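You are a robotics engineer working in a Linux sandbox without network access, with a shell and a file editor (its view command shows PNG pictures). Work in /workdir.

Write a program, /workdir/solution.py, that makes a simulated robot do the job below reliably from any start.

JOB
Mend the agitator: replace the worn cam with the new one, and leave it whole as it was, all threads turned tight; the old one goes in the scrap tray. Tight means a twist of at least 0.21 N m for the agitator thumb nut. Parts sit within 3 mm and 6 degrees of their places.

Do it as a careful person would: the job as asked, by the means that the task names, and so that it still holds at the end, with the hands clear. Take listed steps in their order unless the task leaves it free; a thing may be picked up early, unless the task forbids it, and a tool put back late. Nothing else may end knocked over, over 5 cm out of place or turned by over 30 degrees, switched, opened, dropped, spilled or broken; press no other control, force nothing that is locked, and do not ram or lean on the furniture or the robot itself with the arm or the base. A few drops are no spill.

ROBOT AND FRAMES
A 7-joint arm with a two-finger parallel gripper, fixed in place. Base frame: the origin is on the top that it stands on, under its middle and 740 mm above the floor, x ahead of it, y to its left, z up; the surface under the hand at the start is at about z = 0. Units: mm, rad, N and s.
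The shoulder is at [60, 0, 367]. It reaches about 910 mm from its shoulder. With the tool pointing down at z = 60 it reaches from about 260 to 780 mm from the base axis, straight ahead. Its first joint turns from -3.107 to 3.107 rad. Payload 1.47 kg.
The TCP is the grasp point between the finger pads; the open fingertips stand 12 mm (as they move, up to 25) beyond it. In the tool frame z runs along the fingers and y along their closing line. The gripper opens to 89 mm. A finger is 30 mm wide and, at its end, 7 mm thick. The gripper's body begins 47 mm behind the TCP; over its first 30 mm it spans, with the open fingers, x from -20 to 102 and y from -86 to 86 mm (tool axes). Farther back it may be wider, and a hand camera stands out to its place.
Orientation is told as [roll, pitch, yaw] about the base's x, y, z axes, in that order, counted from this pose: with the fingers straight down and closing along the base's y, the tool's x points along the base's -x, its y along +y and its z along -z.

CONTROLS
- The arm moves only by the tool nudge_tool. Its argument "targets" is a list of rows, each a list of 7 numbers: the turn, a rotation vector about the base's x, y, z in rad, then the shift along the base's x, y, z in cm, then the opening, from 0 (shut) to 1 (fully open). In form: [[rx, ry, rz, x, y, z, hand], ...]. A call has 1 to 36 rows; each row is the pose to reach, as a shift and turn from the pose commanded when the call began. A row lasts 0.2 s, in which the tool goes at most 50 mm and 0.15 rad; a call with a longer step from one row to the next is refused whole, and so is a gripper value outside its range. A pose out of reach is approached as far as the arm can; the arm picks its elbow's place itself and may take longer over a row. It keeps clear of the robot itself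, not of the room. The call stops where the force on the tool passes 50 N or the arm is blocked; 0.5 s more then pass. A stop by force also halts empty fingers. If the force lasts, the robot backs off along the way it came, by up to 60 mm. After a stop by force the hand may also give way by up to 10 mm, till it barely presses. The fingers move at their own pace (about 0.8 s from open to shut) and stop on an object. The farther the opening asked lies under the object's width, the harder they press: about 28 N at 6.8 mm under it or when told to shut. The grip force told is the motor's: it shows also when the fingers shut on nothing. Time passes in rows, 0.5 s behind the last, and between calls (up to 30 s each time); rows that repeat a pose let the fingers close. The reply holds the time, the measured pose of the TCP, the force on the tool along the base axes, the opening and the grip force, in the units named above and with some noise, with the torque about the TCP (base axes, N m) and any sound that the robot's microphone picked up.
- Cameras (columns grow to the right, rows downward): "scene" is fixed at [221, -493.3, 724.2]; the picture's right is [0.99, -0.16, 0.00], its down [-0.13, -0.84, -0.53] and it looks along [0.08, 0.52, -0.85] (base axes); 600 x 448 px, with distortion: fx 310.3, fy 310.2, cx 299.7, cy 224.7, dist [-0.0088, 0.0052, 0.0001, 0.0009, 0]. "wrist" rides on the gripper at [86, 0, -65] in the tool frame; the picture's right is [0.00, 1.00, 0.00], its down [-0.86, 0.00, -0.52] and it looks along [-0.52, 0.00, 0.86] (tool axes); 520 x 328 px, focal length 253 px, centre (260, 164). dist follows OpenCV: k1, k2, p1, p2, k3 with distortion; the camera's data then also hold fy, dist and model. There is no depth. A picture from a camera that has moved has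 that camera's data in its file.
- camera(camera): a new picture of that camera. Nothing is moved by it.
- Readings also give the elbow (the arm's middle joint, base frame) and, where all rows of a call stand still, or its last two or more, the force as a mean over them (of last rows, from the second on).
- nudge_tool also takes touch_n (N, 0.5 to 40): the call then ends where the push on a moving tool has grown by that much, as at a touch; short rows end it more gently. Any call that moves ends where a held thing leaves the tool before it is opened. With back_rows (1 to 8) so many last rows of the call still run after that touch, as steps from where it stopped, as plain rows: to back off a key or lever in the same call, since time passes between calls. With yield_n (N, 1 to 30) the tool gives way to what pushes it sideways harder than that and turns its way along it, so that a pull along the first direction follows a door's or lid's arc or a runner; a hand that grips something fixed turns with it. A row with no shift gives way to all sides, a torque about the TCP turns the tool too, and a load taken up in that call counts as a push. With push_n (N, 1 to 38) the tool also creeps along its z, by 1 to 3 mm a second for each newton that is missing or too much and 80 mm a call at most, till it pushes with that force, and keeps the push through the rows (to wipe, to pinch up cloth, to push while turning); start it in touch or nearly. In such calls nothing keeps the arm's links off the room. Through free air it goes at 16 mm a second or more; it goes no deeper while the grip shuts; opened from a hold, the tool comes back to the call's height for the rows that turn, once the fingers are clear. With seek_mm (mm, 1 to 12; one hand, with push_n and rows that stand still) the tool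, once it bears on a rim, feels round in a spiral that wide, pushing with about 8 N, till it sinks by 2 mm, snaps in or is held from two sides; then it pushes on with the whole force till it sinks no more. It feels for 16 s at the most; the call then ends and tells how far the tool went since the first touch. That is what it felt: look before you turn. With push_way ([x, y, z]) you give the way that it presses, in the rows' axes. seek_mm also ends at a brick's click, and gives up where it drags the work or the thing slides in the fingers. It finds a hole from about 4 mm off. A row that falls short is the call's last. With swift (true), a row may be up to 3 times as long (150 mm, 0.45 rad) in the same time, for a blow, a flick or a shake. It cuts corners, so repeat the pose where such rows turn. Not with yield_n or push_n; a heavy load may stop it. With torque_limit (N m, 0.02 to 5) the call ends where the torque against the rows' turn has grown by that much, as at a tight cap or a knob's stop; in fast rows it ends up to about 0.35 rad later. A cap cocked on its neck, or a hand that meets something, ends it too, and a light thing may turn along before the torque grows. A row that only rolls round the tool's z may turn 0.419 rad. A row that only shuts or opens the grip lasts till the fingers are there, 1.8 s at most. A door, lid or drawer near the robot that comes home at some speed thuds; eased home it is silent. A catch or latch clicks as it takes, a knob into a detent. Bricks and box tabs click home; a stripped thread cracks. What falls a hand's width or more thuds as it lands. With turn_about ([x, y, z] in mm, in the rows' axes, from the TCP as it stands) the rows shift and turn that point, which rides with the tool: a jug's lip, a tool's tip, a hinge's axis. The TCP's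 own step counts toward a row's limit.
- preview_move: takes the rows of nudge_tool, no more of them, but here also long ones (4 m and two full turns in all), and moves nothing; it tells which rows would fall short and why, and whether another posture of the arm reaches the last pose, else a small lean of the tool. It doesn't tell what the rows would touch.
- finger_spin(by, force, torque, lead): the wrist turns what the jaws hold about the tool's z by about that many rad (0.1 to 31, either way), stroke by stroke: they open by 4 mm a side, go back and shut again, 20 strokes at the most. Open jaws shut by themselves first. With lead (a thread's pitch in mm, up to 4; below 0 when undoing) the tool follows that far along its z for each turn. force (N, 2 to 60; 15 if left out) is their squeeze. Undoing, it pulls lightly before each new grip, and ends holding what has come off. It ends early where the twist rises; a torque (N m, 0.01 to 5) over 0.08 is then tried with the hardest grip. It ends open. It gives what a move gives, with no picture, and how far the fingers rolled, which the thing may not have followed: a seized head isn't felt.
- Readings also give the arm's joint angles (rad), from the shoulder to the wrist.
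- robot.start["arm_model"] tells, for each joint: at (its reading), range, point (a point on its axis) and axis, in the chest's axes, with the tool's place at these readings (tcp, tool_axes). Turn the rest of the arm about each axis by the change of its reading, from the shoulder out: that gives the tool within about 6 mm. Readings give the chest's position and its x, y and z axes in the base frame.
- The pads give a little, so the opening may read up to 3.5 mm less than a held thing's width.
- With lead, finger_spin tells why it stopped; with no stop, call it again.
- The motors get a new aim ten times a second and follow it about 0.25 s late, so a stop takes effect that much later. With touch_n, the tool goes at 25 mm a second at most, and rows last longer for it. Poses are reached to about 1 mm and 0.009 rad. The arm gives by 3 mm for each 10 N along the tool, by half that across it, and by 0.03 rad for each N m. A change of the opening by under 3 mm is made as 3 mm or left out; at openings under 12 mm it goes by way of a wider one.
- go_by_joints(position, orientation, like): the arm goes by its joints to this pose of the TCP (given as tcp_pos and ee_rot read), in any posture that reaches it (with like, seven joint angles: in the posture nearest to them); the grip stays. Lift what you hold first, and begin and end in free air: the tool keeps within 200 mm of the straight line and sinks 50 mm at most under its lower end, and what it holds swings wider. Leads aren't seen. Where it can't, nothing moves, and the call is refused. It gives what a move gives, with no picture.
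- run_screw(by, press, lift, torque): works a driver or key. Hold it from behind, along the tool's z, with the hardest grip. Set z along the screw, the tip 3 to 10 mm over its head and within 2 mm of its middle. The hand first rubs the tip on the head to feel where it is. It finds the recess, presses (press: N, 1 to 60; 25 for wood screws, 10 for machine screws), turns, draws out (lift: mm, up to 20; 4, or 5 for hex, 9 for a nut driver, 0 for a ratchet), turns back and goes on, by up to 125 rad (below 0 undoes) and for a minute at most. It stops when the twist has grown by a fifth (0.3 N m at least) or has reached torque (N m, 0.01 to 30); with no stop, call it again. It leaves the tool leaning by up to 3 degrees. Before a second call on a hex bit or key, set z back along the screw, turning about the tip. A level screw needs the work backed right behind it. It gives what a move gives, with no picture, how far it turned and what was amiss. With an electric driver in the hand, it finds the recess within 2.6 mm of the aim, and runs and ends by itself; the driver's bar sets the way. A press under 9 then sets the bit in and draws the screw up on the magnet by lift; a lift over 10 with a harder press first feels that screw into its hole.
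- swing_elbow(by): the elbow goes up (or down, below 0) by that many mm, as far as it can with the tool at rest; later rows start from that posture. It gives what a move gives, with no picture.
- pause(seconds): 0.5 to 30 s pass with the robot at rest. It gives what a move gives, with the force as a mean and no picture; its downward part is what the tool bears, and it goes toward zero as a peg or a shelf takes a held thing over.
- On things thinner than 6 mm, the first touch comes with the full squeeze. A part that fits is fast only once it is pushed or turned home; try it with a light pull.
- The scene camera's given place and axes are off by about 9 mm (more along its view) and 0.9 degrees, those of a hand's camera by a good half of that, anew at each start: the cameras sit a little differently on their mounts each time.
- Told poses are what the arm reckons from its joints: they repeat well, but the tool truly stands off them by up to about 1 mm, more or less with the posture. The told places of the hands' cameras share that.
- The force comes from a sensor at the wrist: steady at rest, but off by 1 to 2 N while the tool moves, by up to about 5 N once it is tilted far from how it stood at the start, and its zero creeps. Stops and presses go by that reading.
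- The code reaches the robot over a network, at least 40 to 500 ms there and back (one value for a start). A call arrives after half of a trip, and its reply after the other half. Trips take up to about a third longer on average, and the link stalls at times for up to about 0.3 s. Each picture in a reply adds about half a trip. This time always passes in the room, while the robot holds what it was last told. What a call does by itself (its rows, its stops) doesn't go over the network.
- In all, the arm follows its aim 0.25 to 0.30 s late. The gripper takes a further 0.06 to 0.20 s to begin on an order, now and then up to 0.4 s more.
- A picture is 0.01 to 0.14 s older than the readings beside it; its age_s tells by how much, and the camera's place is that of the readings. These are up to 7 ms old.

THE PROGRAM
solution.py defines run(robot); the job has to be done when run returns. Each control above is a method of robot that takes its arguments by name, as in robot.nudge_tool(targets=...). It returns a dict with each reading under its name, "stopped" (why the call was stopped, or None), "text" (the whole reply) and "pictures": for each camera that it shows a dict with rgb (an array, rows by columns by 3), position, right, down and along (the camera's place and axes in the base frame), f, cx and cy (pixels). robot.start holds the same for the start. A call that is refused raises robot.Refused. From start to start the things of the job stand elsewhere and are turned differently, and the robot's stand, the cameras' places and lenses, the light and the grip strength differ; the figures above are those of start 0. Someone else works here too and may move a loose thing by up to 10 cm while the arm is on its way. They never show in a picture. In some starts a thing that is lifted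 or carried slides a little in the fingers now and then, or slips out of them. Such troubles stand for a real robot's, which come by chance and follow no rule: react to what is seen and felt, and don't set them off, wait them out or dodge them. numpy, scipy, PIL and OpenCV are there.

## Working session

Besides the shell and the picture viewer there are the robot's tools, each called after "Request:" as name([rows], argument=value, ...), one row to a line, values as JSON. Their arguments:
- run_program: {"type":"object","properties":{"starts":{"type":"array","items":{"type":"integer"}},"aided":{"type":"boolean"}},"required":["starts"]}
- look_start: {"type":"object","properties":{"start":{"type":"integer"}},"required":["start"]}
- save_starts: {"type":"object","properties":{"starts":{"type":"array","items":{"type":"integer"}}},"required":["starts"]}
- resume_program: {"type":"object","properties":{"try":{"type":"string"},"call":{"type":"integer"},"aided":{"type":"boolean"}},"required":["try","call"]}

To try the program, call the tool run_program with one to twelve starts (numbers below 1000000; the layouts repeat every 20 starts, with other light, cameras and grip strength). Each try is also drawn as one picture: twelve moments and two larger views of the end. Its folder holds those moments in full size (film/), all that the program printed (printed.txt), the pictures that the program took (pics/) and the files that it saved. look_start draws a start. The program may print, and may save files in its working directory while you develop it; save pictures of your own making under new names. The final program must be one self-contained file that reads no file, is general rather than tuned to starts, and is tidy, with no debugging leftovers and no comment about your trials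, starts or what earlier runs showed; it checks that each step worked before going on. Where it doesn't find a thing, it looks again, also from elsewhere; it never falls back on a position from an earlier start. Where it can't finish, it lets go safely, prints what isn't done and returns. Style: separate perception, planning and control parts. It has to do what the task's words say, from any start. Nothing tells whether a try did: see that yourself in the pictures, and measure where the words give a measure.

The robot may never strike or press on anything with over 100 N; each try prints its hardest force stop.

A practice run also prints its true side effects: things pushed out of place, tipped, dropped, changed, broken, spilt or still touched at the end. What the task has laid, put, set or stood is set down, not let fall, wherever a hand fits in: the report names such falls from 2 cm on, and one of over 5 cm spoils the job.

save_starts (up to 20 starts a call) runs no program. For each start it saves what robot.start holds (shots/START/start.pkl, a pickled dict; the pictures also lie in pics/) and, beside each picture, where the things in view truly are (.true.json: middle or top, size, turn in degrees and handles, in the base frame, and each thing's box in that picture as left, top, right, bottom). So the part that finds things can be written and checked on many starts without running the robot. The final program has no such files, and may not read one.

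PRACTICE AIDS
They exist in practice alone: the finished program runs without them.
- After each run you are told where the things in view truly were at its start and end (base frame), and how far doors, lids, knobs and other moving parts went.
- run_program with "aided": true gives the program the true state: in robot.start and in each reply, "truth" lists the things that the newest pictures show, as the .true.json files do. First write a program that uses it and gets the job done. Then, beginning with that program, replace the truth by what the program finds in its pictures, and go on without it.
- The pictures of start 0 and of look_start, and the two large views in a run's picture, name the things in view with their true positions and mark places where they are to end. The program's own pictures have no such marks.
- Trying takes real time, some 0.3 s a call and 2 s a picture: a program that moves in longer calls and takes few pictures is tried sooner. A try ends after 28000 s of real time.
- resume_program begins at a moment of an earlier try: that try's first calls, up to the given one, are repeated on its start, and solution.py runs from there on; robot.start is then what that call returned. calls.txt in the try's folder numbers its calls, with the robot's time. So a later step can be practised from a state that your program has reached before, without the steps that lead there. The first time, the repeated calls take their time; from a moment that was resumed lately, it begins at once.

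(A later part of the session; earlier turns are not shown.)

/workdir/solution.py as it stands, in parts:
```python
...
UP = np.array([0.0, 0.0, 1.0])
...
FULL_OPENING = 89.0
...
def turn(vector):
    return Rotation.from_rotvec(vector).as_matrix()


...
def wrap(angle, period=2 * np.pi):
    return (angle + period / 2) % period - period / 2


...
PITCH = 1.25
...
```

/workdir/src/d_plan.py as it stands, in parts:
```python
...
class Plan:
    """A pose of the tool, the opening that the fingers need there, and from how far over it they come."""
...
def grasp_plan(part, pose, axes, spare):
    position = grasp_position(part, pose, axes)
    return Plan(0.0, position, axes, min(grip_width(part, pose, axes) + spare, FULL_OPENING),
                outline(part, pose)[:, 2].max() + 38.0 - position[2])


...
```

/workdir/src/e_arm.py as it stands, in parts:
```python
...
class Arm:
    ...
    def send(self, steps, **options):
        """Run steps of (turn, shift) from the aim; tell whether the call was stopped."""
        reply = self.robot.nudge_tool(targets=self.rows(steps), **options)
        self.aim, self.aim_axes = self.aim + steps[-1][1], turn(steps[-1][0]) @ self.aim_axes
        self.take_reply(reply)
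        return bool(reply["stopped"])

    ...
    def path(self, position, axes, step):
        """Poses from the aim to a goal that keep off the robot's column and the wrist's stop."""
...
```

```bash
cd /workdir && sed -n 900,1330p solution.py
```

```text
        heights = self.heights(part)
        room = ndimage.distance_transform_edt(heights == 0) * CELL
        headroom = ndimage.distance_transform_edt(heights < 70) * CELL
        reach = self.distances(SHOULDER)
        cost = (self.distances(self.board.middle) + 3 * np.maximum(0, 75 - room) + 2 * np.maximum(0, 150 - headroom)
                + np.maximum(0, np.abs(reach - 470) - 110)) / 100
        cost[(room < part.radius + 22) | (reach < 290) | (reach > 665)] = np.inf
        for place in avoid:
            cost[self.distances(place) < 70] = np.inf
        return spread_out(self.cells.reshape(-1, 3), cost.ravel(), 45.0, 12)

    def tray_spots(self):
        """Places in the tray, as (cost, place); its middle is best."""
        middle = at_height(self.tray.middle, TRAY_FLOOR)
        return [(np.linalg.norm(offset / [44, 26, 1]), middle + turn(self.tray.yaw * UP) @ offset)
                for offset in box((-44, 44), (-26, 26), (0, 0), 15)]

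    def lookouts(self, first):
        """Places from over which the table is searched, beginning with one of them."""
        around = [place for place in self.board.middle + ring(380.0, 0.0, 7) if self.lookup(self.table, place)]
        return [at_height(first, 0)] + sorted([self.board.middle] + around, key=lambda place: gap(place, first))

    def plan_views(self, place, distance, yaw, held):
        """Plans to see a place from about a distance, at about a yaw."""
        plans = []
        for other in yaws_at(place, yaw, KNURL / 2, 2.4):
            for lean in (0.0, -0.3, 0.3, 0.6, 0.9):
                axes = tool_axes(other, lean)
                for farther in (0.0, 50.0, 110.0, 190.0):
                    position = place - axes @ (CAMERA_IN_TOOL + (distance + farther) * CLEAR_SIGHT)
                    plans.append(Plan(abs(wrap(other - yaw)) + 3 * abs(lean) + farther / 70, position, axes, FULL_OPENING))
        return self.ranked(plans, held)

    def plan_puts(self, part, grip, width, spots):
        """Plans to set a held part down on one of the spots, as nearly on its foot as may be."""
        leans = np.r_[LEANS, np.clip(upright_lean(grip), LEANS[0], LEANS[-1])]
        leans = sorted(leans, key=lambda lean: release_cost(part, grip, lean))[:6] + [0.0]
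        plans = []
        for cost, place in spots:
            for yaw in yaws_at(place, period=KNURL / 2, play=2.0):
                for lean in leans:
                    axes = tool_axes(yaw, lean)
                    hanging = grip.out_of(np.zeros(3), axes)
                    effort = cost + release_cost(part, grip, lean) + 0.3 * abs(yaw - easy_yaw(place))
                    position = place - at_height(hanging.middle, lowest(part, hanging))
                    plans.append(Plan(effort, position + PUT_MARGIN * UP, axes, min(width + 12, FULL_OPENING), 40.0))
        return self.ranked(plans, part)

    def plan_grasps(self, part, phase=None, least_lean=LEANS[0]):
        """Plans to take a part: with the tool upright if it stands, else so that it can be stood up."""
        pose = self.poses[part]
        if abs(pose.axis[2]) > 0.99:
            yaws = yaws_at(pose.middle, phase)
        else:
            yaws = yaws_at(pose.middle, direction(pose.axis), KNURL / 2, 2.7)
        slope = turn_between(UP, pose.axis if 0.15 < pose.tilt < 0.6 else UP)
        plans = []
        for yaw in yaws:
            for lean in LEANS[LEANS >= least_lean]:
                axes = slope @ tool_axes(yaw, lean)
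                grip = gripped(pose, grasp_position(part, pose, axes), axes)
                askew = np.arccos(min(grip.axis @ (pose.axis @ axes), 1.0))
                if askew > 0.45:
                    continue
                cost = (min(release_cost(part, grip, later) for later in LEANS[1:-1]) + 20 * askew + 2 * abs(lean)
                        + 8 * (pose.upright and lean != 0) + 0.3 * abs(yaw - easy_yaw(pose.middle)))
                plans += [replace(grasp_plan(part, pose, axes, spare), cost=cost - spare / 10) for spare in (26.0, 10.0)]
        return self.ranked(plans, part, 2.4 * TOUCHING)

    def lean_for_tray(self):
        """The least lean of the tool at which it reaches well into the tray."""
        pose = standing(WORN_CAM, self.tray.middle - 15 * heading(bearing(self.tray.middle)), TRAY_FLOOR)
        for lean in LEANS[LEANS >= 0]:
            axes = tool_axes(easy_yaw(pose.middle), lean)
            if gap(pose.middle, SHOULDER) < 500 or in_reach(grasp_position(WORN_CAM, pose, axes) + 55 * UP, axes):
                break
        return lean


# ======================================================================================
# Control: the arm
# ======================================================================================

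STILL = (np.zeros(3), np.zeros(3))
SWING_RADIUS = 370.0          # with the tool this far out, the elbow swings clear of the robot's stand


class Arm:
    """Moves the tool, and keeps track of the pose that was last commanded (the aim)."""

    def __init__(self, robot):
        self.robot = robot
        self.reading = robot.start
        self.opening = FULL_OPENING
        self.load = None          # the width of the part that is being carried
        self.heard = ""
        self.aim_here()

    @property
    def position(self):
        return np.array(self.reading["tcp_pos"], float)

    @property
    def axes(self):
        return Rotation.from_euler("xyz", self.reading["ee_rot"]).as_matrix() @ TOOL_DOWN

    @property
    def yaw(self):
        return yaw_and_swing(self.axes)[0]

    @property
    def roll(self):
        """How far the wrist is turned from its middle."""
        joint = self.reading["joint angles"][6]
        return wrap(yaw_and_swing(self.aim_axes)[0] - easy_yaw(self.aim) + joint) - joint

    @property
    def drift(self):
        """How far the elbow has drifted to one side."""
        return abs(self.reading["joint angles"][2])

    @property
    def width(self):
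        return self.reading["grip_width"]

    @property
    def fell_short(self):
        return "out of reach" in self.reading["text"]

    def aim_here(self):
        self.aim, self.aim_axes = self.position, self.axes

    def take_reply(self, reply):
        self.reading = reply
        self.heard += f" {reply.get('heard', '')}".rstrip()
        if reply["stopped"] or self.fell_short:
            self.aim_here()
        if self.load is not None and self.width < self.load - 5.0:
            self.load = None
            raise Trouble("a part slipped out of the fingers")

    def rows(self, steps):
        return [[*map(float, spin), *map(float, shift / 10), float(self.opening / FULL_OPENING)] for spin, shift in steps]

    def steps_to(self, poses):
        return [(turn_vector(axes @ self.aim_axes.T), position - self.aim) for position, axes in poses]

    def send(self, steps, **options):
        """Run steps of (turn, shift) from the aim; tell whether the call was stopped."""
        reply = self.robot.nudge_tool(targets=self.rows(steps), **options)
        self.aim, self.aim_axes = self.aim + steps[-1][1], turn(steps[-1][0]) @ self.aim_axes
        self.take_reply(reply)
        return bool(reply["stopped"])

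    def can_reach(self, poses):
        return "would fall short" not in self.robot.preview_move(targets=self.rows(self.steps_to(poses)))["text"]

    def path(self, position, axes, step):
        """Poses from the aim to a goal that keep off the robot's column and the wrist's stop."""
        (yaw0, swing0), (yaw1, swing1) = yaw_and_swing(self.aim_axes), yaw_and_swing(axes)
        arc = bearing(position) - bearing(self.aim)
        sweep = wrap(yaw1 - easy_yaw(position)) - self.roll + arc
        closest = min(gap(self.aim, SHOULDER), gap(position, SHOULDER))

        def point(share):
            straight = self.aim + (position - self.aim) * share
            radius = min(closest + 150.0 * max(abs(arc) - 0.3, 0.0) * np.sin(np.pi * share), SWING_RADIUS)
            return straight + heading(bearing(straight)) * max(0.0, radius - gap(straight, SHOULDER))

        length = 20 * np.linalg.norm(np.diff([point(k / 20) for k in range(21)], axis=0), axis=1).max()
        count = int(np.ceil(max(length / step, (abs(sweep) + np.linalg.norm(swing1 - swing0)) / 0.13, 1)))
        return [(point(share), turn(swing0 + (swing1 - swing0) * share) @ tool_axes(yaw0 + sweep * share))
                for share in np.arange(1, count + 1) / count]

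    def move(self, position, axes=None, step=40.0):
        """Go through free air to a pose, or as near to it as the arm can."""
        axes = self.aim_axes if axes is None else axes
        while True:
            poses = self.path(position, axes, step)
            if self.send(self.steps_to(poses[:22])):
                raise Trouble(f"the arm was stopped {self.reading['stopped']}")
            if len(poses) <= 22 or self.fell_short:
                break
        self.aim = self.aim + 0.5 * (self.position - self.aim)
        self.aim_axes = turn(0.5 * turn_vector(self.axes @ self.aim_axes.T)) @ self.aim_axes

    def rise(self, height, step=20.0):
        self.move(self.aim + height * UP, step=step)

    def bob(self, height=0.0, still=0):
        """One small step up or down from the aim, with rows at rest after it."""
        return self.send([(np.zeros(3), height * UP)] * (1 + still))

    def settle(self, position, axes, tolerance):
        """Go to a pose and correct it by the readings."""
        self.move(position, axes, step=25.0)
        for gain in (0.8, 0.7, 0.6, 0.5, 0.5):
            error, twist = position - self.position, turn_vector(axes @ self.axes.T)
            if np.hypot(*error[:2]) < tolerance and abs(error[2]) < 1.0 and np.linalg.norm(twist) < 0.01:
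                return
            self.send([(gain * twist, gain * error)])
        if np.linalg.norm(position - self.position) > 3.0:
            raise Trouble("the arm does not reach its aim")

    def lower(self, z, step=1.0, touch=3.0):
        """Go straight down to a height or to a touch; tell whether there was a touch."""
        for attempt in range(8):
            drop = min(self.position[2] - z, 36 * step)
            if drop < 0.8 or (attempt and self.fell_short):
                break
            count = min(int(np.ceil(drop / step)), 36)
            if self.send([(np.zeros(3), -UP * drop * (k + 1) / count) for k in range(count)], touch_n=touch):
                return True
        return False

    def push(self, force, rows, **options):
        """Press along the fingers with a force, and keep pressing."""
        self.send([STILL] * rows, push_n=force, **options)

    def relax(self):
        """Let the aim come up till the tool no longer presses."""
        for _ in range(4):
            if self.reading["force"][2] < 2.5:
                break
            self.bob(0.33 * self.reading["force"][2])
        self.aim_here()

    def screw(self, angle, about, step, **options):
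        """Turn about an upright axis and follow a right-hand thread; tell whether it was stopped."""
        count = int(np.ceil(abs(angle) / step))
        lever = at_height(self.position - about, 0)
        angles = angle * np.arange(1, count + 1) / count
        return self.send([(a * UP, turn(a * UP) @ lever - lever + UP * PITCH * a / (2 * np.pi)) for a in angles], **options)

    def jaws(self, opening):
        """Drive the fingers to an opening; give the width at which they stand."""
        self.load = None
        self.opening = np.clip(opening, 0.0, FULL_OPENING)
        self.bob(still=1)
        return self.width

    def wait(self, seconds):
        self.take_reply(self.robot.pause(seconds=seconds))

    def straighten(self):
        """Bring the elbow back into the upright plane through the tool, if the robot finds a way."""
        joints = self.reading["joint angles"]
        like = [float(bearing(self.position)), joints[1], 0.0, joints[3], 0.0, joints[5], float(-self.roll)]
        try:
            self.take_reply(self.robot.go_by_joints(position=self.reading["tcp_pos"],
                                                    orientation=self.reading["ee_rot"], like=like))
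        except self.robot.Refused:
            return
        self.aim_here()


# ======================================================================================
# Control: handling parts
# ======================================================================================

SQUEEZE = 12.0                # the opening asked lies this far under a part's width
ATTEMPTS = 6


class Handler:
    """Looks for parts, takes them, carries them and sets them down."""

    def __init__(self, robot):
        self.robot = robot
        self.arm = Arm(robot)
        self.mount, self.gains = np.zeros(6), np.ones(3)
        self.bench = None
        self.held = None          # the part in the fingers
        self.grip = None          # its pose in the tool frame
        self.grip_yaws = {}       # the yaw at which each part was let go
        self.lost = {}            # where each part that is missing was last
        self.cup_sure = True      # whether it is known which end of the cup is its top

    @property
    def axis(self):
        return self.bench.board.middle

    @property
    def held_pose(self):
        return self.grip.out_of(self.arm.position, self.arm.axes)

    # ---- moving ----

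    def route(self, position, axes, extra=0.0):
        """Poses from over the aim to over a goal, high enough to pass everything between them."""
        arm, bench = self.arm, self.bench
        way = [(arm.aim, arm.aim_axes)] + arm.path(position, axes, 20.0)
        hand = np.vstack([hand_points(FULL_OPENING), hand_points(20.0)]
                         + ([outline(self.held, self.grip)] if self.held else []))
        height = 0.0
        for _ in range(2):
            height = max(height, bench.travel_height(way, hand, self.held) + extra)
            way = [(bench.waypoint(at_height(point, max(point[2], height)), turned), turned) for point, turned in way]
        return way

    def fly(self, position, axes, extra=0.0):
        """Go up, and across to over a pose."""
        arm = self.arm
        first, *_, last = self.route(position, axes, extra)
        if np.linalg.norm(first[0] - arm.aim) > 4:
            arm.move(*first)
        arm.move(*last)
        if gap(arm.position, last[0]) > 20:
            raise Trouble("a place is out of the arm's reach")

    def travel(self, position, axes):
        """Go to a pose over everything that is in the way."""
        arm = self.arm
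        if gap(arm.aim, position) > 10 or np.linalg.norm(turn_vector(axes @ arm.aim_axes.T)) > 0.1:
            self.fly(position, axes)
        arm.move(position, axes)

    def tidy_elbow(self, goal):
        """Before going to a goal, bring back an elbow that has drifted; that is done high up in free air."""
        arm = self.arm
        if arm.drift > (0.45 if gap(arm.aim, goal) > 160 and not self.held else 0.95):
            place = SHOULDER + heading(bearing(arm.aim)) * max(gap(arm.aim, SHOULDER), SWING_RADIUS)
            place[2] = self.bench.stack_top(self.held) + 100.0 + (self.held.height if self.held else 0.0)
            self.fly(place, tool_axes(easy_yaw(place)), 60.0)
            if arm.drift > 0.25:
                arm.straighten()

    def approach(self, plans, purpose):
        """Go to over one of the best plans that has a free way which the robot says it can follow."""
        arm = self.arm
        if plans:
            self.tidy_elbow(plans[0].position)
        for rank in np.unique(1.4 ** np.arange(17) // 1).astype(int):
            for plan in plans[rank - 1:rank]:
                route = self.route(plan.over, plan.axes)
                if (self.bench.way_is_free(route[-1][0], plan, self.held)
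                        and arm.can_reach(route[::5] + route[-1:] + [(plan.position, plan.axes)])):
                    arm.opening = arm.opening if self.held else plan.opening
                    self.travel(plan.over, plan.axes)
                    return plan
        raise Trouble(f"the arm finds no way to {purpose}")

    # ---- looking ----

    def look(self):
        arm = self.arm
        arm.bob()
        picture = Picture(self.robot.camera(camera="wrist")["pictures"]["wrist"], self.mount, self.gains)
        for shape in finger_boxes(arm.width) + ([outline(self.held, self.grip)] if self.held else []):
            picture.hide(arm.position + shape @ arm.axes.T)
        return picture

    def look_at(self, place, distance, yaw=None):
        yaw = easy_yaw(place) if yaw is None else yaw
        self.approach(self.bench.plan_views(place, distance, yaw, self.held), "look at a place")
        return self.look()

    def views_of(self, place, distance):
        """Pictures of a place from three sides; none if the arm cannot bring it into view."""
        if not self.bench.plan_views(place, distance, easy_yaw(place), self.held):
            return []
        side = np.sign(self.arm.roll) or 1.0
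        return [self.look_at(place, distance, easy_yaw(place) + side * roll) for roll in (2.0, 0.0, -2.0)]

    def survey(self):
        """Find the agitator, calibrate the hand camera on it and map the table around it."""
        views, self.mount, axis = self.find_agitator()
        self.gains = white_gains(views, axis)
        for view in views:
            view.remount(self.mount)
            view.rebalance(self.gains)
        self.bench = bench = Bench(Plate(axis, board_yaw(views, axis)))
        trays = sorted(filter(None, map(find_tray, views)), key=lambda tray: not tray[1])
        bench.tray = trays[0][0] if trays else None
        bench.set_table(bare_top(views, axis, bench.cells))
        for part in (WORN_CAM, SEAL, NUT, CUP):
            bench.poses[part] = standing(part, axis, part.seat)
        for place in likely_places(views, NEW_CAM, bench.surface())[:1]:
            bench.poses[NEW_CAM] = standing(NEW_CAM, place, 0.0)

    def find_agitator(self):
        """Views of the agitator, the hand camera's mount and the agitator's axis."""
        arm = self.arm
        pictures = [Picture(shot) for shot in self.robot.start["pictures"].values()]
        for way in sorted((-1.3, -0.65, 0.0, 0.65, 1.3, 0.0), key=lambda way: abs(way - bearing(arm.position))):
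            guess = spot_agitator(pictures)
            arm.move(at_height(arm.aim, max(arm.aim[2], 400.0)))
            if guess is not None:
                views = self.circle_around(guess)
                found = calibrate(views, guess)
                if found:
                    return views, *found
            position = at_height(SHOULDER + 370 * heading(way), 460.0)
            arm.move(at_height(arm.aim, 420.0))
            arm.move(position, tool_axes(easy_yaw(position), 0.45))
            pictures = [self.look(), Picture(self.robot.camera(camera="scene")["pictures"]["scene"])]
        raise Trouble("the agitator was not found")

    def circle_around(self, place):
        """Pictures all round from high over a place, then from close over the cup."""
        arm = self.arm
        side = np.sign(arm.roll) or 1.0
        views = []
        for roll, aside, height in ((2.2, 0, 420), (0.75, 0, 420), (-0.75, 0, 420), (-2.2, 0, 420),
                                    (-1.8, 0, 295), (1.8, 0, 295), (0, -35, 295), (0, 35, 295)):
            axes = tool_axes(easy_yaw(place) + side * roll)
            arm.move(within_reach(at_height(place, height) + aside * axes[:, 1], axes), axes)
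            if roll == 0.75 and arm.drift > 0.4:
                arm.straighten()
            views.append(self.look())
        return views

    def locate_tray(self):
        """Look at the tray till all of it is seen; if it is not where it was, look around for it."""
        bench = self.bench
        lookouts = bench.lookouts(self.axis)
        while lookouts:
            for _ in range(3 if bench.tray else 0):
                found = find_tray(self.look_at(bench.tray.middle, 400.0))
                if not found:
                    break
                bench.tray, whole = found
                if whole:
                    return
            for bench.tray, whole in filter(None, map(find_tray, self.views_of(lookouts.pop(0), 480.0))):
                if whole:
                    return
        raise Trouble("the scrap tray was not found")

    def locate(self, part):
        """Make sure where a loose part is: look where it was last, then all around. Give pictures of it."""
```

```bash
cd /workdir && sed -n 1330,1803p solution.py
```

```text
        """Make sure where a loose part is: look where it was last, then all around. Give pictures of it."""
        pose = self.bench.poses.get(part)
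        pictures = []
        if pose is not None and pose.upright:
            picture = self.look_at(pose.middle, 175.0 + part.height / 2, self.grip_yaws.get(part))
            pictures = [picture] * self.see_standing(picture, part, 50.0)
        elif pose is not None:
            pictures = self.inspect(part, pose.middle, pose.axis)
        pictures = pictures or self.search(part)
        if part is CUP and not self.cup_sure and self.bench.poses[CUP].upright:
            self.check_cup_way_up()
        return pictures

    def see_standing(self, picture, part, reach):
        """Whether a part stands within reach of where it should; its place is noted."""
        seen = find_standing(picture, part, self.bench.poses[part], reach)
        if seen is not None:
            self.bench.poses[part] = seen
        return seen is not None

    def lose(self, part):
        if part in self.bench.poses:
            self.lost[part] = self.bench.poses.pop(part).middle

    def search(self, part):
        """Look over the table for a missing part, and closely at whatever may be it."""
        bench, tried = self.bench, []
        self.lose(part)
        others = [pose.middle for other, pose in bench.poses.items() if not bench.on_shaft(other)]
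        for lookout in bench.lookouts(self.lost.get(part, self.axis)):
            views = self.views_of(lookout, 480.0)
            places = [place for place in likely_places(views, part, bench.surface())
                      if sum(gap(place, old) < 15 for old in tried + 2 * others) < 2]
            for place in places[:3]:
                score, pose = find_anyhow(views, part, place)
                pictures = self.inspect(part, pose.middle, UP) if score > 0.33 else []
                if pictures:
                    return pictures
                tried.append(place)
        raise Trouble(f"the {part.name} was not found")

    def inspect(self, part, place, likely_axis):
        """Find how a part lies near a place; give the pictures that show it, if it is there."""
        pictures = self.views_of(place, 170.0 + part.height)
        score, pose = find_anyhow(pictures, part, place)
        if score < 0.53 or not self.bench.can_rest(part, pose) or is_look_alike(pictures, part, pose, score):
            return []
        if (part.flat and pose.axis[2] < 0) or (part is CUP and pose.axis @ likely_axis < 0):
            pose.axis = -pose.axis
        self.cup_sure &= part is not CUP
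        self.bench.poses[part] = pose
        self.lost.pop(part, None)
        return pictures

    def feel_cup_floor(self):
        """Put the shut fingers into the standing cup; tell whether they meet its floor where it should be."""
        arm, middle = self.arm, self.bench.poses[CUP].middle
        rim = middle[2] + CUP.height / 2 + tip_reach(0.0)
        plans = [Plan(0.0, at_height(middle, rim + 6), tool_axes(yaw), 20.0, 20.0) for yaw in yaws_at(middle, arm.yaw)]
        plan = self.approach(self.bench.ranked(plans, CUP), "reach into the softener cup")
        arm.jaws(0.0)
        arm.settle(plan.position, plan.axes, 0.6)
        arm.lower(rim - CUP_DEPTH - 7, 1.5)
        return abs(arm.position[2] - (rim - CUP_DEPTH)) < 4.0

    def check_cup_way_up(self):
        """Both ends of the cup look alike, but its floor is nearer to its top."""
        pose = self.bench.poses[CUP]
        if in_reach(pose.middle + 150 * UP, tool_axes(easy_yaw(pose.middle))):
            pose.axis = UP if self.feel_cup_floor() else -UP
            self.cup_sure = True
            self.arm.rise(CUP_DEPTH + 25)

    def check_grip(self, picture):
        """Measure anew how the held part sits in the fingers; tell whether its top is seen there."""
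        arm, seen = self.arm, None
        if -0.3 < upright_lean(self.grip) < 0.75:
            seen = find_in_hand(picture, self.held, self.held_pose, arm.axes[:, 1])
        if seen is not None and np.abs(outline(self.held, seen) - outline(self.held, self.held_pose)).max() > 0.6:
            self.grip = seen.into(arm.position, arm.axes)
        return seen is not None

    # ---- taking and letting go ----

    def reach_round(self, part, plan):
        """From over a part, lower the open fingers round it; tell whether they got there."""
        arm = self.arm
        position = grasp_position(part, self.bench.poses[part], plan.axes)
        arm.settle(at_height(position, arm.aim[2] - 5), plan.axes, 0.5)
        above = arm.aim
        if arm.lower(position[2], 2.5) and arm.position[2] > position[2] + part.depth / 3:
            arm.move(above, step=20.0)
            return False
        return True

    def close_on(self, part):
        arm, pose = self.arm, self.bench.poses[part]
        expected = grip_width(part, pose, arm.axes)
        askew = np.ptp(outline(part, pose) @ arm.axes[:, 1])
        if not expected - 5.0 < arm.jaws(expected - SQUEEZE) < askew + 3.5:
            self.lose(part)
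            raise Trouble(f"the fingers missed the {part.name}")
        self.note_grip(part, pose)

    def note_grip(self, part, pose):
        """Note how a part sits in the fingers while it still rests at the height of pose."""
        arm = self.arm
        grip = gripped(pose, arm.position, arm.axes)
        if pose.upright:
            picture = self.look()
            seen = find_standing(picture, part, grip.out_of(arm.position, arm.axes), 4.0)
            if seen is not None:
                grip = fit_pose([picture], part, seen, 2.0, 0.1, 0.001).into(arm.position, arm.axes)
        self.held, self.grip, arm.load = part, grip, arm.width

    def draw_up(self):
        """Lift the held part slowly off the table, or till it is clear of the shaft."""
        pose = self.held_pose
        clear = self.bench.stack_top(self.held) + 20 if gap(pose.middle, self.axis) < AUGER_RADIUS else 0.0
        self.arm.rise(max(clear - lowest(self.held, pose), 20.0), 8.0)

    def let_go(self, floor):
        """Open the fingers and lift them off a part that rests at a height."""
        arm, part = self.arm, self.held
        pose = self.bench.poses[part] = settled(part, self.held_pose, floor)
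        self.grip_yaws[part], self.held = arm.yaw, None
        arm.jaws(arm.width + 12)
        arm.rise(outline(part, pose)[:, 2].max() + 45.0 - arm.position[2], 15.0)

    def pick_up(self, part, least_lean=LEANS[0]):
        """Take a loose part, however it lies. A last look from just over it shows that it is still there."""
        bench, blocked = self.bench, []
        for _ in range(ATTEMPTS):
            pictures = self.locate(part)
            plans = [plan for plan in bench.plan_grasps(part, self.grip_yaws.get(part), least_lean)
                     if all(np.linalg.norm(plan.axes - axes) > 0.5 for axes in blocked)]
            plan = self.approach(plans, f"take the {part.name}")
            if bench.poses[part].upright:
                pictures.append(self.look())
                if not self.see_standing(pictures[-1], part, 3.0):
                    self.lose(part)
                    continue
                bench.poses[part] = fit_pose(pictures, part, bench.poses[part], 3.0, 1.0, 0.001)
            if self.reach_round(part, plan):
                self.close_on(part)
                self.draw_up()
                return
            blocked.append(plan.axes)
        raise Trouble(f"the {part.name} could not be picked up")

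    def set_down(self, spots, leeway=8.0):
        """Lower the held part on to one of the spots; tell whether it came to bear there and was let go."""
        arm, part = self.arm, self.held
        self.approach(self.bench.plan_puts(part, self.grip, arm.width, spots), f"set the {part.name} down")
        self.check_grip(self.look())
        floor = spots[0][1][2]
        z = arm.position[2] + floor - lowest(part, self.held_pose)
        if not (arm.lower(z + 6, 5.0, 4.0) or arm.lower(z - leeway)) or arm.position[2] > z + leeway:
            arm.rise(40.0)
            return False
        self.let_go(floor)
        return True

    def park(self):
        """Set the held part down on a free piece of the table, and see that it is there."""
        part, blocked = self.held, []
        while not self.set_down(self.bench.parking_spots(part, blocked), 8.0 + 3 * len(blocked)):
            blocked.append(self.held_pose.middle)
            if len(blocked) == ATTEMPTS:
                raise Trouble(f"there is no room to set the {part.name} down")
        if self.bench.poses[part].upright and not self.see_standing(self.look(), part, 25.0):
            self.locate(part)

    def fetch(self, part):
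        """Take a part squarely from above; one that lies, or is far off, is first stood up nearby."""
        for _ in range(ATTEMPTS):
            self.pick_up(part)
            if self.bench.poses[part].upright and abs(upright_lean(self.grip)) < 0.05:
                return
            self.park()
        raise Trouble(f"the {part.name} cannot be taken squarely")

    def clear_hand(self):
        """After a mishap: set down what is still held, and bring the empty hand up."""
        arm = self.arm
        arm.load = None
        arm.wait(2.0)
        arm.relax()
        if self.held and arm.width < arm.opening + 3.0:
            self.bench.poses[self.held] = self.held_pose
            self.lose(self.held)
            self.held = None
        if self.held:
            arm.load = arm.width
            self.draw_up()
            self.park()
        elif arm.opening > 0:
            arm.jaws(arm.width + 12)
        arm.rise(50.0)


# ======================================================================================
# Control: the job
# ======================================================================================

STROKE = 6 * KNURL
TIGHT = 0.21                  # N m


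class Mender(Handler):
    """The steps of the repair. Each can be begun again after a mishap, with an empty hand."""

    def __init__(self, robot):
        super().__init__(robot)
        self.fitted = {WORN_CAM, SEAL, NUT, CUP}
        self.flats = None         # a yaw at which the jaws sit squarely on the knurled parts
        self.home_yaws = {}       # the yaw at which each part came off
        self.dogs = 0.0           # the direction of the worn cam's dogs

    def persist(self, step):
        """Do a step; after a mishap empty the hand, find what is missing and begin it again."""
        for attempt in range(ATTEMPTS):
            try:
                if attempt:
                    self.clear_hand()
                    for part in list(self.lost):
                        self.locate(part)
                step()
                return
            except (Trouble, self.robot.Refused) as mishap:
                last = mishap
        raise Trouble(str(last))

    def see_dogs(self):
        """The direction of the held cam's dogs."""
        picture = self.look()
        self.check_grip(picture)
        return dog_turn(picture, self.held_pose)

    # ---- taking apart ----

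    def reach_fitted(self, part, axes):
        plan = grasp_plan(part, self.bench.poses[part], axes, 24.0)
        self.tidy_elbow(plan.position)
        self.arm.opening = plan.opening
        self.travel(plan.over, axes)
        if not self.reach_round(part, plan):
            raise Trouble(f"something is in the way of the {part.name}")

    def lift_off(self, part, lean=0.0):
        """Draw a part up off the shaft."""
        if part is NUT:
            self.unscrew_nut()
        else:
            self.reach_fitted(part, tool_axes(yaws_at(self.axis, self.flats)[0], lean))
            self.close_on(part)
        self.fitted.remove(part)
        self.home_yaws[part] = self.arm.yaw
        self.draw_up()

    def remove(self, part):
        """Take a part off the agitator and stand it on the table."""
        if part in self.fitted:
            self.lift_off(part)
        elif self.bench.on_shaft(part):
            self.pick_up(part)
        if self.held:
            self.park()

    def feel_flats(self):
        """Find a yaw at which the jaws close farthest on the nut."""
        arm = self.arm
        yaws, widths = arm.yaw + KNURL * np.arange(3) / 3, []
        for yaw in yaws:
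            arm.move(arm.aim, tool_axes(yaw))
            widths.append(arm.jaws(NUT.width - SQUEEZE))
            arm.jaws(NUT.width + 12)
        wave = np.sum((widths - np.mean(widths)) * np.exp(2j * np.pi * yaws / KNURL))
        return np.angle(-wave) * KNURL / (2 * np.pi)

    def regrip_nut(self, rise, yaw):
        """Open the jaws, turn them to a yaw and grip the nut as if it stood that far over its seat."""
        arm, axes = self.arm, tool_axes(yaw)
        if arm.opening < NUT.width:
            arm.jaws(NUT.width + 12)
        arm.settle(grasp_position(NUT, standing(NUT, self.axis, NUT.seat + rise), axes), axes, 0.6)
        if abs(arm.jaws(NUT.width - SQUEEZE) - NUT.width) > 3.0:
            raise Trouble("the fingers missed the thumb nut")

    def holds_fast(self):
        """Pull lightly on what the fingers grip; if it holds, come back down."""
        arm = self.arm
        before = arm.position[2]
        arm.bob(3.0, still=2)
        if arm.position[2] - before > 1.3:
            return False
        arm.bob(-3.0)
        return True

    def unscrew_nut(self):
        """Turn the nut back, stroke by stroke, till it follows a light pull."""
        arm = self.arm
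        self.reach_fitted(NUT, tool_axes(easy_yaw(self.axis) - STROKE / 2))
        flats = self.feel_flats()
        self.flats = flats if self.flats is None else self.flats
        pose = self.bench.poses[NUT]
        for _ in range(20):
            self.regrip_nut(lowest(NUT, pose) - NUT.seat, yaws_at(self.axis, flats)[0] - STROKE / 2)
            grip = gripped(pose, arm.position, arm.axes)
            if arm.screw(STROKE, self.axis, 0.14):
                raise Trouble("the thumb nut does not turn")
            if not self.holds_fast():
                self.note_grip(NUT, grip.out_of(arm.position, arm.axes))
                return
            pose.middle[2] = min(pose.middle[2] + PITCH * STROKE / (2 * np.pi), STUD_TOP + NUT.height / 2)
        raise Trouble("the thumb nut does not come off")

    def scrap_worn_cam(self):
        """Draw the worn cam off the shaft and lay it in the tray."""
        bench = self.bench
        self.locate_tray()
        for _ in range(ATTEMPTS):
            if WORN_CAM in self.fitted:
                self.lift_off(WORN_CAM, bench.lean_for_tray())
                self.dogs = self.see_dogs()
            elif not self.held:
                self.pick_up(WORN_CAM, bench.lean_for_tray() or LEANS[0])
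            laid = self.set_down(bench.tray_spots()) and self.locate(WORN_CAM)
            self.locate_tray()
            if laid and bench.in_tray(WORN_CAM):
                return
        raise Trouble("the worn cam could not be laid in the tray")

    # ---- putting together ----

    def hold_over_shaft(self, yaw):
        """Bring the held part upright to just over the shaft; give the TCP's height at which it can sink no more."""
        arm, part = self.arm, self.held
        foot = self.bench.stack_top(part) + 3
        axes = tool_axes(yaw, upright_lean(self.grip))
        self.tidy_elbow(self.axis)
        self.travel(standing(part, self.axis, foot + 20).middle - axes @ self.grip.middle, axes)
        if not self.check_grip(self.look()):
            raise Trouble(f"the {part.name} has shifted in the fingers")
        axes = tool_axes(yaw, upright_lean(self.grip))
        position = standing(part, self.axis, foot).middle - axes @ self.grip.middle
        arm.settle(position, axes, 0.3)
        return max(position[2] - foot + part.seat, max(part.seat, AUGER_TOP) + tip_reach(arm.width))

    def work_down(self, seated):
        """Lower the held part along the shaft, feeling for the way where it catches.

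        The rubber seal springs out of the jaws if it is pressed on the cam, so it stops just short.
        """
        arm = self.arm
        goal, force = (seated + 2.5, 3.0) if self.held is SEAL else (seated - 3.0, 7.0)
        for _ in range(4):
            if arm.lower(goal, 1.0, force) and arm.position[2] > seated + 3.5:
                arm.push(force, 4, seek_mm=4.0)
                arm.relax()
            if arm.position[2] <= seated + 3.5:
                return
        raise Trouble(f"the {self.held.name} does not go down to its seat")

    def see_seated(self, part):
        """Make sure by a picture that a part sits on its seat."""
        self.bench.poses[part] = seat = standing(part, self.axis, part.seat)
        seen = find_standing(self.look(), part, seat, 6.0)
        if seen is None or gap(seen.middle, seat.middle) > 2.0:
            pictures = self.inspect(part, seat.middle, UP)
            seen = self.bench.poses[part]
            if not (pictures and seen.upright and np.linalg.norm(seen.middle - seat.middle) < 2.5):
                raise Trouble(f"the {part.name} is not on its seat")

    def slide_on(self, part):
        """Fetch a part and slide it down over the shaft to its seat, turned as it was before."""
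        arm = self.arm
        self.fetch(part)
        if part is NEW_CAM:
            self.home_yaws[part] = yaws_at(self.axis, arm.yaw + self.dogs - self.see_dogs(), np.pi / 2)[0]
        self.work_down(self.hold_over_shaft(self.home_yaws[part]))
        self.let_go(part.seat)
        self.see_seated(part)

    def start_nut(self, yaw):
        """Set the nut on the stud and turn it till it withstands a light pull."""
        arm = self.arm
        self.fetch(NUT)
        for _ in range(3):
            seated = self.hold_over_shaft(yaw)
            arm.lower(seated + 3, 0.7, 2.5)
            arm.bob(-0.8)
            arm.screw(-STROKE, self.held_pose.middle, 0.14)
            if self.holds_fast():
                self.held, arm.load = None, None
                self.fitted.add(NUT)
                self.bench.poses[NUT] = standing(NUT, self.axis, NUT.seat)
                return
        raise Trouble("the thumb nut does not catch the thread")

    def tighten(self):
        """Turn on in small steps; tell whether the twist has stayed well over what is asked."""
        arm = self.arm
        twists = [0.0]
        for _ in range(24):
            arm.screw(-0.03, self.axis, 0.015)
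            twists.append(arm.reading["moment"][2])
            if min(twists[-2:]) > 1.5 * TIGHT and twists[-1] > 1.9 * TIGHT:
                return True
        return np.convolve(twists, np.ones(3) / 3).max() > 1.4 * TIGHT

    def screw_nut(self):
        """Run the nut down, stroke by stroke, and tighten it."""
        arm = self.arm
        flats = easy_yaw(self.axis) + STROKE / 2
        if NUT in self.fitted:
            self.reach_fitted(NUT, tool_axes(flats))
            flats = self.feel_flats()
        else:
            self.start_nut(flats)
        for _ in range(20):
            self.regrip_nut(0.8, yaws_at(self.axis, flats)[0] + STROKE / 2)
            if arm.screw(-STROKE, self.axis, 0.105, torque_limit=0.18) and self.tighten():
                break
            flats = arm.yaw
        else:
            raise Trouble("the thumb nut does not come tight")
        arm.jaws(NUT.width + 20)
        arm.rise(35.0)
        self.see_seated(NUT)

    def snap_cup(self):
        """Set the cup on, and press on its floor with the shut fingers till it snaps home."""
        arm = self.arm
        arm.heard = ""
        self.slide_on(CUP)
        if not self.feel_cup_floor():
            self.cup_sure = False
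            raise Trouble("the fingers do not meet the softener cup's floor")
        for force in (15.0, 23.0, 31.0, 38.0):
            if "snap" not in arm.heard:
                arm.push(force, 7)
        for _ in range(4):
            if "snap" not in arm.heard and arm.reading["force"][2] < 43.0:
                arm.bob(-1.0, still=2)
        arm.relax()
        arm.rise(CUP_DEPTH + 30, 10.0)
        arm.jaws(FULL_OPENING)
        if "snap" not in arm.heard.split("pop")[-1]:
            raise Trouble("the softener cup did not snap home")
        self.see_seated(CUP)
        arm.rise(50.0)


def run(robot):
    mender = Mender(robot)
    steps = [("find the agitator", mender.survey),
             ("take off the softener cup", lambda: mender.remove(CUP)),
             ("take off the thumb nut", lambda: mender.remove(NUT)),
             ("take off the seal", lambda: mender.remove(SEAL)),
             ("put the worn cam in the scrap tray", mender.scrap_worn_cam),
             ("fit the new cam", lambda: mender.slide_on(NEW_CAM)),
             ("put the seal back", lambda: mender.slide_on(SEAL)),
             ("tighten the thumb nut", mender.screw_nut),
             ("press the softener cup home", mender.snap_cup)]
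    for index, (_, step) in enumerate(steps):
        try:
            mender.persist(step)
        except Trouble as trouble:
            with suppress(Trouble, robot.Refused):
                mender.clear_hand()
            print(f"Stopped: {trouble}. Not done: {'; '.join(name for name, _ in steps[index:])}.")
            return
    print("The agitator is mended.")
```

```bash
cd /workdir && python3 - <<'E'
import ast,re,collections
s=open('solution.py').read()
t=ast.parse(s)
words=collections.Counter(re.findall(r'[A-Za-z_][A-Za-z_0-9]*',s))
for n in ast.walk(t):
    if isinstance(n,(ast.FunctionDef,ast.ClassDef)) and words[n.name]<2: print('unused def',n.name)
    if isinstance(n,ast.Attribute) and isinstance(n.ctx,ast.Store):
        loads=sum(1 for m in ast.walk(t) if isinstance(m,ast.Attribute) and m.attr==n.attr and isinstance(m.ctx,ast.Load))
        if not loads: print('unused attr',n.attr)
for n in t.body:
    if isinstance(n,ast.Assign):
        for x in ast.walk(n):
            if isinstance(x,ast.Name) and isinstance(x.ctx,ast.Store) and words[x.id]<2: print('unused const',x.id)
    if isinstance(n,(ast.Import,ast.ImportFrom)):
        for a in n.names:
            if words[a.asname or a.name]<2: print('unused import',a.name)
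for f in ast.walk(t):
    if isinstance(f,ast.FunctionDef):
        st={x.id for x in ast.walk(f) if isinstance(x,ast.Name) and isinstance(x.ctx,ast.Store)}|{a.arg for a in f.args.args}
        ld={x.id for x in ast.walk(f) if isinstance(x,ast.Name) and isinstance(x.ctx,ast.Load)}
        u=st-ld-{'_','self','cls'}
        if u: print(f.name,u)
for i,l in enumerate(s.splitlines(),1):
    if len(l)>120: print(i,len(l),l.strip()[:60])
E
grep -n -i -E "start [0-9]|trial|run [0-9]|debug|truth|open\(|print\(" solution.py
```

```text
930 123 plans.append(Plan(abs(wrap(other - yaw)) + 3 * abs(lean) + f
966 121 plans += [replace(grasp_plan(part, pose, axes, spare), cost=
1042 122 return [[*map(float, spin), *map(float, shift / 10), float(s
1132 124 return self.send([(a * UP, turn(a * UP) @ lever - lever + UP
438:        def misfit(trial):
440:                view.remount(trial[:6])
441:            axis = at_height(trial[6:], 0)
443:                                   for view, points, pixels, normals in pairs] + [(trial - start) / spread])
542:    def posed(trial):
543:        return Pose(guess.middle + trial[:3], turn(trial[3:]) @ guess.axis)
545:    def misfit(trial, pose, pairs):
546:        moved = posed(trial)
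550:        return np.r_[1.5 * errors / (1 + (errors / 0.3) ** 2) ** 0.25, trial / freedom]
1801:            print(f"Stopped: {trouble}. Not done: {'; '.join(name for name, _ in steps[index:])}.")
1803:    print("The agitator is mended.")
```

```bash
cd /workdir && python3 - <<'E'
import sys
sys.path.insert(0,'dev')
def rep(f,a,b):
    s=open(f).read(); assert s.count(a)==1,(f,a,s.count(a)); open(f,'w').write(s.replace(a,b))
rep('src/d_plan.py',"""                    plans.append(Plan(abs(wrap(other - yaw)) + 3 * abs(lean) + farther / 70, position, axes, FULL_OPENING))
""","""                    cost = abs(wrap(other - yaw)) + 3 * abs(lean) + farther / 70
                    plans.append(Plan(cost, position, axes, FULL_OPENING))
""")
rep('src/d_plan.py',"""                plans += [replace(grasp_plan(part, pose, axes, spare), cost=cost - spare / 10) for spare in (26.0, 10.0)]
""","""                for spare in (26.0, 10.0):
                    plans.append(replace(grasp_plan(part, pose, axes, spare), cost=cost - spare / 10))
""")
rep('src/e_arm.py',"""        return [[*map(float, spin), *map(float, shift / 10), float(self.opening / FULL_OPENING)] for spin, shift in steps]
""","""        return [np.r_[spin, shift / 10, self.opening / FULL_OPENING].tolist() for spin, shift in steps]
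""")
rep('src/e_arm.py',"""        return self.send([(a * UP, turn(a * UP) @ lever - lever + UP * PITCH * a / (2 * np.pi)) for a in angles], **options)
""","""        steps = [(a * UP, turn(a * UP) @ lever - lever + UP * PITCH * a / (2 * np.pi)) for a in angles]
        return self.send(steps, **options)
""")
import re
s=open('src/c_find.py').read()
s=re.sub(r'\btrial\b','values',s)
open('src/c_find.py','w').write(s)
E
dev/build.sh final && awk 'length>120' solution.py; grep -n "values" solution.py; tail -5 solution.py
```

```text
299:    """An image's values at an array of pixels."""
302:    values = cv2.remap(image.astype(np.float32, copy=False), rows, None, cv2.INTER_LINEAR,
304:    return values.reshape(-1, *image.shape[2:])[:len(flat)].reshape(pixels.shape[:-1] + image.shape[2:])
364:        return cls(*(column @ frames for column in vars(rims).values()))
438:        def misfit(values):
440:                view.remount(values[:6])
441:            axis = at_height(values[6:], 0)
443:                                   for view, points, pixels, normals in pairs] + [(values - start) / spread])
542:    def posed(values):
543:        return Pose(guess.middle + values[:3], turn(values[3:]) @ guess.axis)
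545:    def misfit(values, pose, pairs):
546:        moved = posed(values)
550:        return np.r_[1.5 * errors / (1 + (errors / 0.3) ** 2) ** 0.25, values / freedom]
1286:        pictures = [Picture(shot) for shot in self.robot.start["pictures"].values()]
            with suppress(Trouble, robot.Refused):
                mender.clear_hand()
            print(f"Stopped: {trouble}. Not done: {'; '.join(name for name, _ in steps[index:])}.")
            return
    print("The agitator is mended.")
```

Request:
run_program(starts=[1000,1001,1002,1003,1004,1005,1006,1007,1008,1009,1010,1011])

```text
start 1000: the program ran to its end; ended at 923 s after 488 calls; force stops 0; side effects: none; picture: runs/037_start1000/film.png
truly, at the start (base frame, mm): agitator base middle [318.0, -160.0, 86.0], turned -90.0 degrees; agitator auger middle [318.0, -160.0, 131.0], turned -90.0 degrees; new cam middle [342.0, -390.0, 17.0], turned 63.0 degrees; softener cup middle [318.0, -160.0, 214.0], turned -90.0 degrees; scrap top [231.0, 85.0, 4.0], turned -97.0 degrees
truly, at the end (base frame, mm): agitator base middle [318.0, -160.0, 86.0], turned -90.0 degrees; agitator auger middle [318.0, -160.0, 131.0], turned -90.0 degrees; softener cup middle [318.0, -160.0, 214.0], turned 161.0 degrees; worn cam middle [234.0, 84.0, 21.0], turned -46.0 degrees; scrap top [231.0, 85.0, 4.0], turned -97.0 degrees; scrap tray middle [231.0, 85.0, 15.0], turned -97.0 degrees
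The agitator is mended.

start 1001: the program ran to its end; ended at 1655 s after 993 calls; force stops 0; side effects: ag cup on the floor; picture: runs/037_start1001/film.png
truly, at the start (base frame, mm): agitator base middle [268.0, 490.0, 86.0], turned -90.0 degrees; agitator auger middle [268.0, 490.0, 131.0], turned -90.0 degrees; new cam middle [287.0, 322.0, 17.0], turned -179.0 degrees; softener cup middle [268.0, 490.0, 214.0], turned -90.0 degrees; scrap top [119.0, 713.0, 4.0], turned -61.0 degrees
truly, at the end (base frame, mm): agitator base middle [268.0, 490.0, 86.0], turned -90.0 degrees; agitator auger middle [268.0, 490.0, 131.0], turned -90.0 degrees
Stopped: the softener cup was not found. Not done: press the softener cup home.

start 1002: the program ran to its end; ended at 705 s after 440 calls; force stops 0; side effects: none; picture: runs/037_start1002/film.png
truly, at the start (base frame, mm): agitator base middle [318.0, -560.0, 86.0], turned -90.0 degrees; agitator auger middle [318.0, -560.0, 131.0], turned -90.0 degrees; new cam middle [232.0, -766.0, 17.0], turned -20.0 degrees; softener cup middle [318.0, -560.0, 214.0], turned -90.0 degrees; scrap top [279.0, -259.0, 4.0], turned -55.0 degrees
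truly, at the end (base frame, mm): agitator base middle [318.0, -560.0, 86.0], turned -90.0 degrees; agitator auger middle [319.0, -561.0, 131.0], turned -90.0 degrees; softener cup middle [319.0, -561.0, 214.0], turned -89.0 degrees; worn cam middle [280.0, -259.0, 21.0], turned -86.0 degrees; scrap top [279.0, -259.0, 4.0], turned -55.0 degrees
The agitator is mended.

start 1003: the program ran to its end; ended at 704 s after 418 calls; force stops 0; side effects: none; picture: runs/037_start1003/film.png
truly, at the start (base frame, mm): agitator base middle [490.0, -268.0, 86.0], turned -180.0 degrees; agitator auger middle [490.0, -268.0, 131.0], turned -180.0 degrees; new cam middle [309.0, -202.0, 17.0], turned -31.0 degrees; softener cup middle [490.0, -268.0, 214.0], turned -180.0 degrees; scrap top [755.0, -163.0, 4.0], turned 161.0 degrees
truly, at the end (base frame, mm): agitator base middle [490.0, -268.0, 86.0], turned -180.0 degrees; agitator auger middle [490.0, -268.0, 131.0], turned -180.0 degrees; softener cup middle [490.0, -268.0, 214.0], turned 180.0 degrees; worn cam middle [754.0, -166.0, 21.0], turned 111.0 degrees; scrap top [755.0, -163.0, 4.0], turned 161.0 degrees; leaflet middle [250.0, -528.0, 133.0], turned 174.0 degrees
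The agitator is mended.

start 1004: the program ran to its end; ended at 656 s after 390 calls; force stops 0; side effects: none; picture: runs/037_start1004/film.png
truly, at the start (base frame, mm): agitator base middle [465.0, 15.0, 86.0], turned -135.0 degrees; agitator auger middle [465.0, 15.0, 131.0], turned -135.0 degrees; new cam middle [309.0, -147.0, 17.0], turned -114.0 degrees; softener cup middle [465.0, 15.0, 214.0], turned -135.0 degrees; scrap top [720.0, 259.0, 4.0], turned -111.0 degrees; leaflet middle [487.0, -413.0, 133.0], turned -125.0 degrees
truly, at the end (base frame, mm): agitator base middle [465.0, 16.0, 86.0], turned -135.0 degrees; agitator auger middle [466.0, 16.0, 131.0], turned -135.0 degrees; softener cup middle [466.0, 16.0, 214.0], turned -135.0 degrees; worn cam middle [721.0, 258.0, 21.0], turned -140.0 degrees; scrap top [720.0, 259.0, 4.0], turned -111.0 degrees
The agitator is mended.

start 1005: the program ran to its end; ended at 737 s after 444 calls; force stops 0; side effects: none; picture: runs/037_start1005/film.png
truly, at the start (base frame, mm): agitator base middle [460.0, 318.0, 86.0], turned 0.0 degrees; agitator auger middle [460.0, 318.0, 131.0], turned 0.0 degrees; new cam middle [711.0, 167.0, 17.0], turned -67.0 degrees; softener cup middle [460.0, 318.0, 214.0], turned 0.0 degrees; scrap top [222.0, 393.0, 4.0], turned 35.0 degrees
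truly, at the end (base frame, mm): agitator base middle [460.0, 318.0, 86.0], turned 0.0 degrees; agitator auger middle [461.0, 318.0, 131.0], turned 1.0 degrees; softener cup middle [461.0, 318.0, 214.0], turned 0.0 degrees; worn cam middle [223.0, 394.0, 21.0], turned 67.0 degrees; scrap top [222.0, 393.0, 4.0], turned 35.0 degrees; scrap tray middle [222.0, 393.0, 15.0], turned 35.0 degrees
The agitator is mended.

start 1006: the program ran to its end; ended at 773 s after 405 calls; force stops 0; side effects: none; picture: runs/037_start1006/film.png
truly, at the start (base frame, mm): agitator base middle [409.0, 41.0, 86.0], turned -45.0 degrees; agitator auger middle [409.0, 41.0, 131.0], turned -45.0 degrees; new cam middle [546.0, -171.0, 17.0], turned -2.0 degrees; softener cup middle [409.0, 41.0, 214.0], turned -45.0 degrees; scrap top [255.0, 326.0, 4.0], turned -58.0 degrees
truly, at the end (base frame, mm): agitator base middle [409.0, 41.0, 86.0], turned -45.0 degrees; agitator auger middle [409.0, 41.0, 131.0], turned -45.0 degrees; softener cup middle [409.0, 41.0, 214.0], turned -42.0 degrees; worn cam middle [257.0, 325.0, 21.0], turned 22.0 degrees; scrap top [255.0, 326.0, 4.0], turned -58.0 degrees
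The agitator is mended.

start 1007: the program ran to its end; ended at 702 s after 461 calls; force stops 0; side effects: none; picture: runs/037_start1007/film.png
truly, at the start (base frame, mm): agitator base middle [460.0, 318.0, 86.0], turned 0.0 degrees; agitator auger middle [460.0, 318.0, 131.0], turned 0.0 degrees; new cam middle [692.0, 188.0, 17.0], turned -18.0 degrees; softener cup middle [460.0, 318.0, 214.0], turned 0.0 degrees; scrap top [126.0, 343.0, 4.0], turned 0.0 degrees
truly, at the end (base frame, mm): agitator base middle [460.0, 317.0, 86.0], turned 0.0 degrees; agitator auger middle [460.0, 317.0, 131.0], turned 0.0 degrees; new cam middle [461.0, 318.0, 173.0], turned 4.0 degrees; agitator seal middle [460.0, 317.0, 195.0], turned 3.0 degrees; agitator thumb nut middle [421.0, 392.0, 29.0], turned -10.0 degrees; softener cup middle [461.0, 123.0, 38.0], turned -22.0 degrees; worn cam middle [127.0, 342.0, 21.0], turned 42.0 degrees; scrap top [126.0, 343.0, 4.0], turned 0.0 degrees; scrap tray middle [126.0, 343.0, 15.0], turned 0.0 degrees
Stopped: the arm finds no way to take the thumb nut. Not done: tighten the thumb nut; press the softener cup home.

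start 1008: the program ran to its end; ended at 694 s after 387 calls; force stops 0; side effects: none; picture: runs/037_start1008/film.png
truly, at the start (base frame, mm): agitator base middle [536.0, 228.0, 86.0], turned -135.0 degrees; agitator auger middle [536.0, 228.0, 131.0], turned -135.0 degrees; new cam middle [324.0, 144.0, 17.0], turned -36.0 degrees; softener cup middle [536.0, 228.0, 214.0], turned -135.0 degrees; scrap top [624.0, 494.0, 4.0], turned -171.0 degrees
truly, at the end (base frame, mm): agitator base middle [536.0, 228.0, 86.0], turned -135.0 degrees; agitator auger middle [536.0, 228.0, 131.0], turned -135.0 degrees; softener cup middle [536.0, 228.0, 214.0], turned -135.0 degrees; worn cam middle [612.0, 479.0, 21.0], turned -101.0 degrees; scrap top [624.0, 494.0, 4.0], turned -171.0 degrees; scrap tray middle [624.0, 494.0, 15.0], turned -171.0 degrees
The agitator is mended.

start 1009: the program ran to its end; ended at 711 s after 438 calls; force stops 0; side effects: none; picture: runs/037_start1009/film.png
truly, at the start (base frame, mm): agitator base middle [510.0, 268.0, 86.0], turned 0.0 degrees; agitator auger middle [510.0, 268.0, 131.0], turned 0.0 degrees; new cam middle [795.0, 69.0, 17.0], turned -61.0 degrees; softener cup middle [510.0, 268.0, 214.0], turned 0.0 degrees; scrap top [266.0, 173.0, 4.0], turned 23.0 degrees
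truly, at the end (base frame, mm): agitator base middle [510.0, 268.0, 86.0], turned 0.0 degrees; agitator auger middle [511.0, 268.0, 131.0], turned 0.0 degrees; softener cup middle [511.0, 268.0, 214.0], turned 0.0 degrees; worn cam middle [279.0, 181.0, 21.0], turned 39.0 degrees; scrap top [266.0, 173.0, 4.0], turned 23.0 degrees; scrap tray middle [266.0, 173.0, 15.0], turned 23.0 degrees
The agitator is mended.

start 1010: the program ran to its end; ended at 651 s after 391 calls; force stops 0; side effects: none; picture: runs/037_start1010/film.png
truly, at the start (base frame, mm): agitator base middle [409.0, 41.0, 86.0], turned -45.0 degrees; agitator auger middle [409.0, 41.0, 131.0], turned -45.0 degrees; new cam middle [561.0, -266.0, 17.0], turned -54.0 degrees; softener cup middle [409.0, 41.0, 214.0], turned -45.0 degrees; scrap top [221.0, 271.0, 4.0], turned -51.0 degrees
truly, at the end (base frame, mm): agitator base middle [409.0, 41.0, 86.0], turned -45.0 degrees; agitator auger middle [409.0, 41.0, 131.0], turned -45.0 degrees; softener cup middle [409.0, 41.0, 214.0], turned -40.0 degrees; worn cam middle [222.0, 270.0, 21.0], turned 22.0 degrees; scrap top [221.0, 271.0, 4.0], turned -51.0 degrees
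The agitator is mended.

start 1011: the program ran to its end; ended at 1152 s after 700 calls; force stops 0; side effects: none; picture: runs/037_start1011/film.png
truly, at the start (base frame, mm): agitator base middle [338.0, -30.0, 86.0], turned -45.0 degrees; agitator auger middle [338.0, -30.0, 131.0], turned -45.0 degrees; new cam middle [387.0, -265.0, 17.0], turned -69.0 degrees; softener cup middle [338.0, -30.0, 214.0], turned -45.0 degrees; scrap top [171.0, 247.0, 4.0], turned -66.0 degrees
truly, at the end (base frame, mm): agitator base middle [338.0, -30.0, 86.0], turned -45.0 degrees; agitator auger middle [339.0, -30.0, 131.0], turned -45.0 degrees; softener cup middle [339.0, -30.0, 214.0], turned 106.0 degrees; worn cam middle [170.0, 245.0, 21.0], turned 10.0 degrees; scrap top [171.0, 247.0, 4.0], turned -66.0 degrees
The agitator is mended.
```

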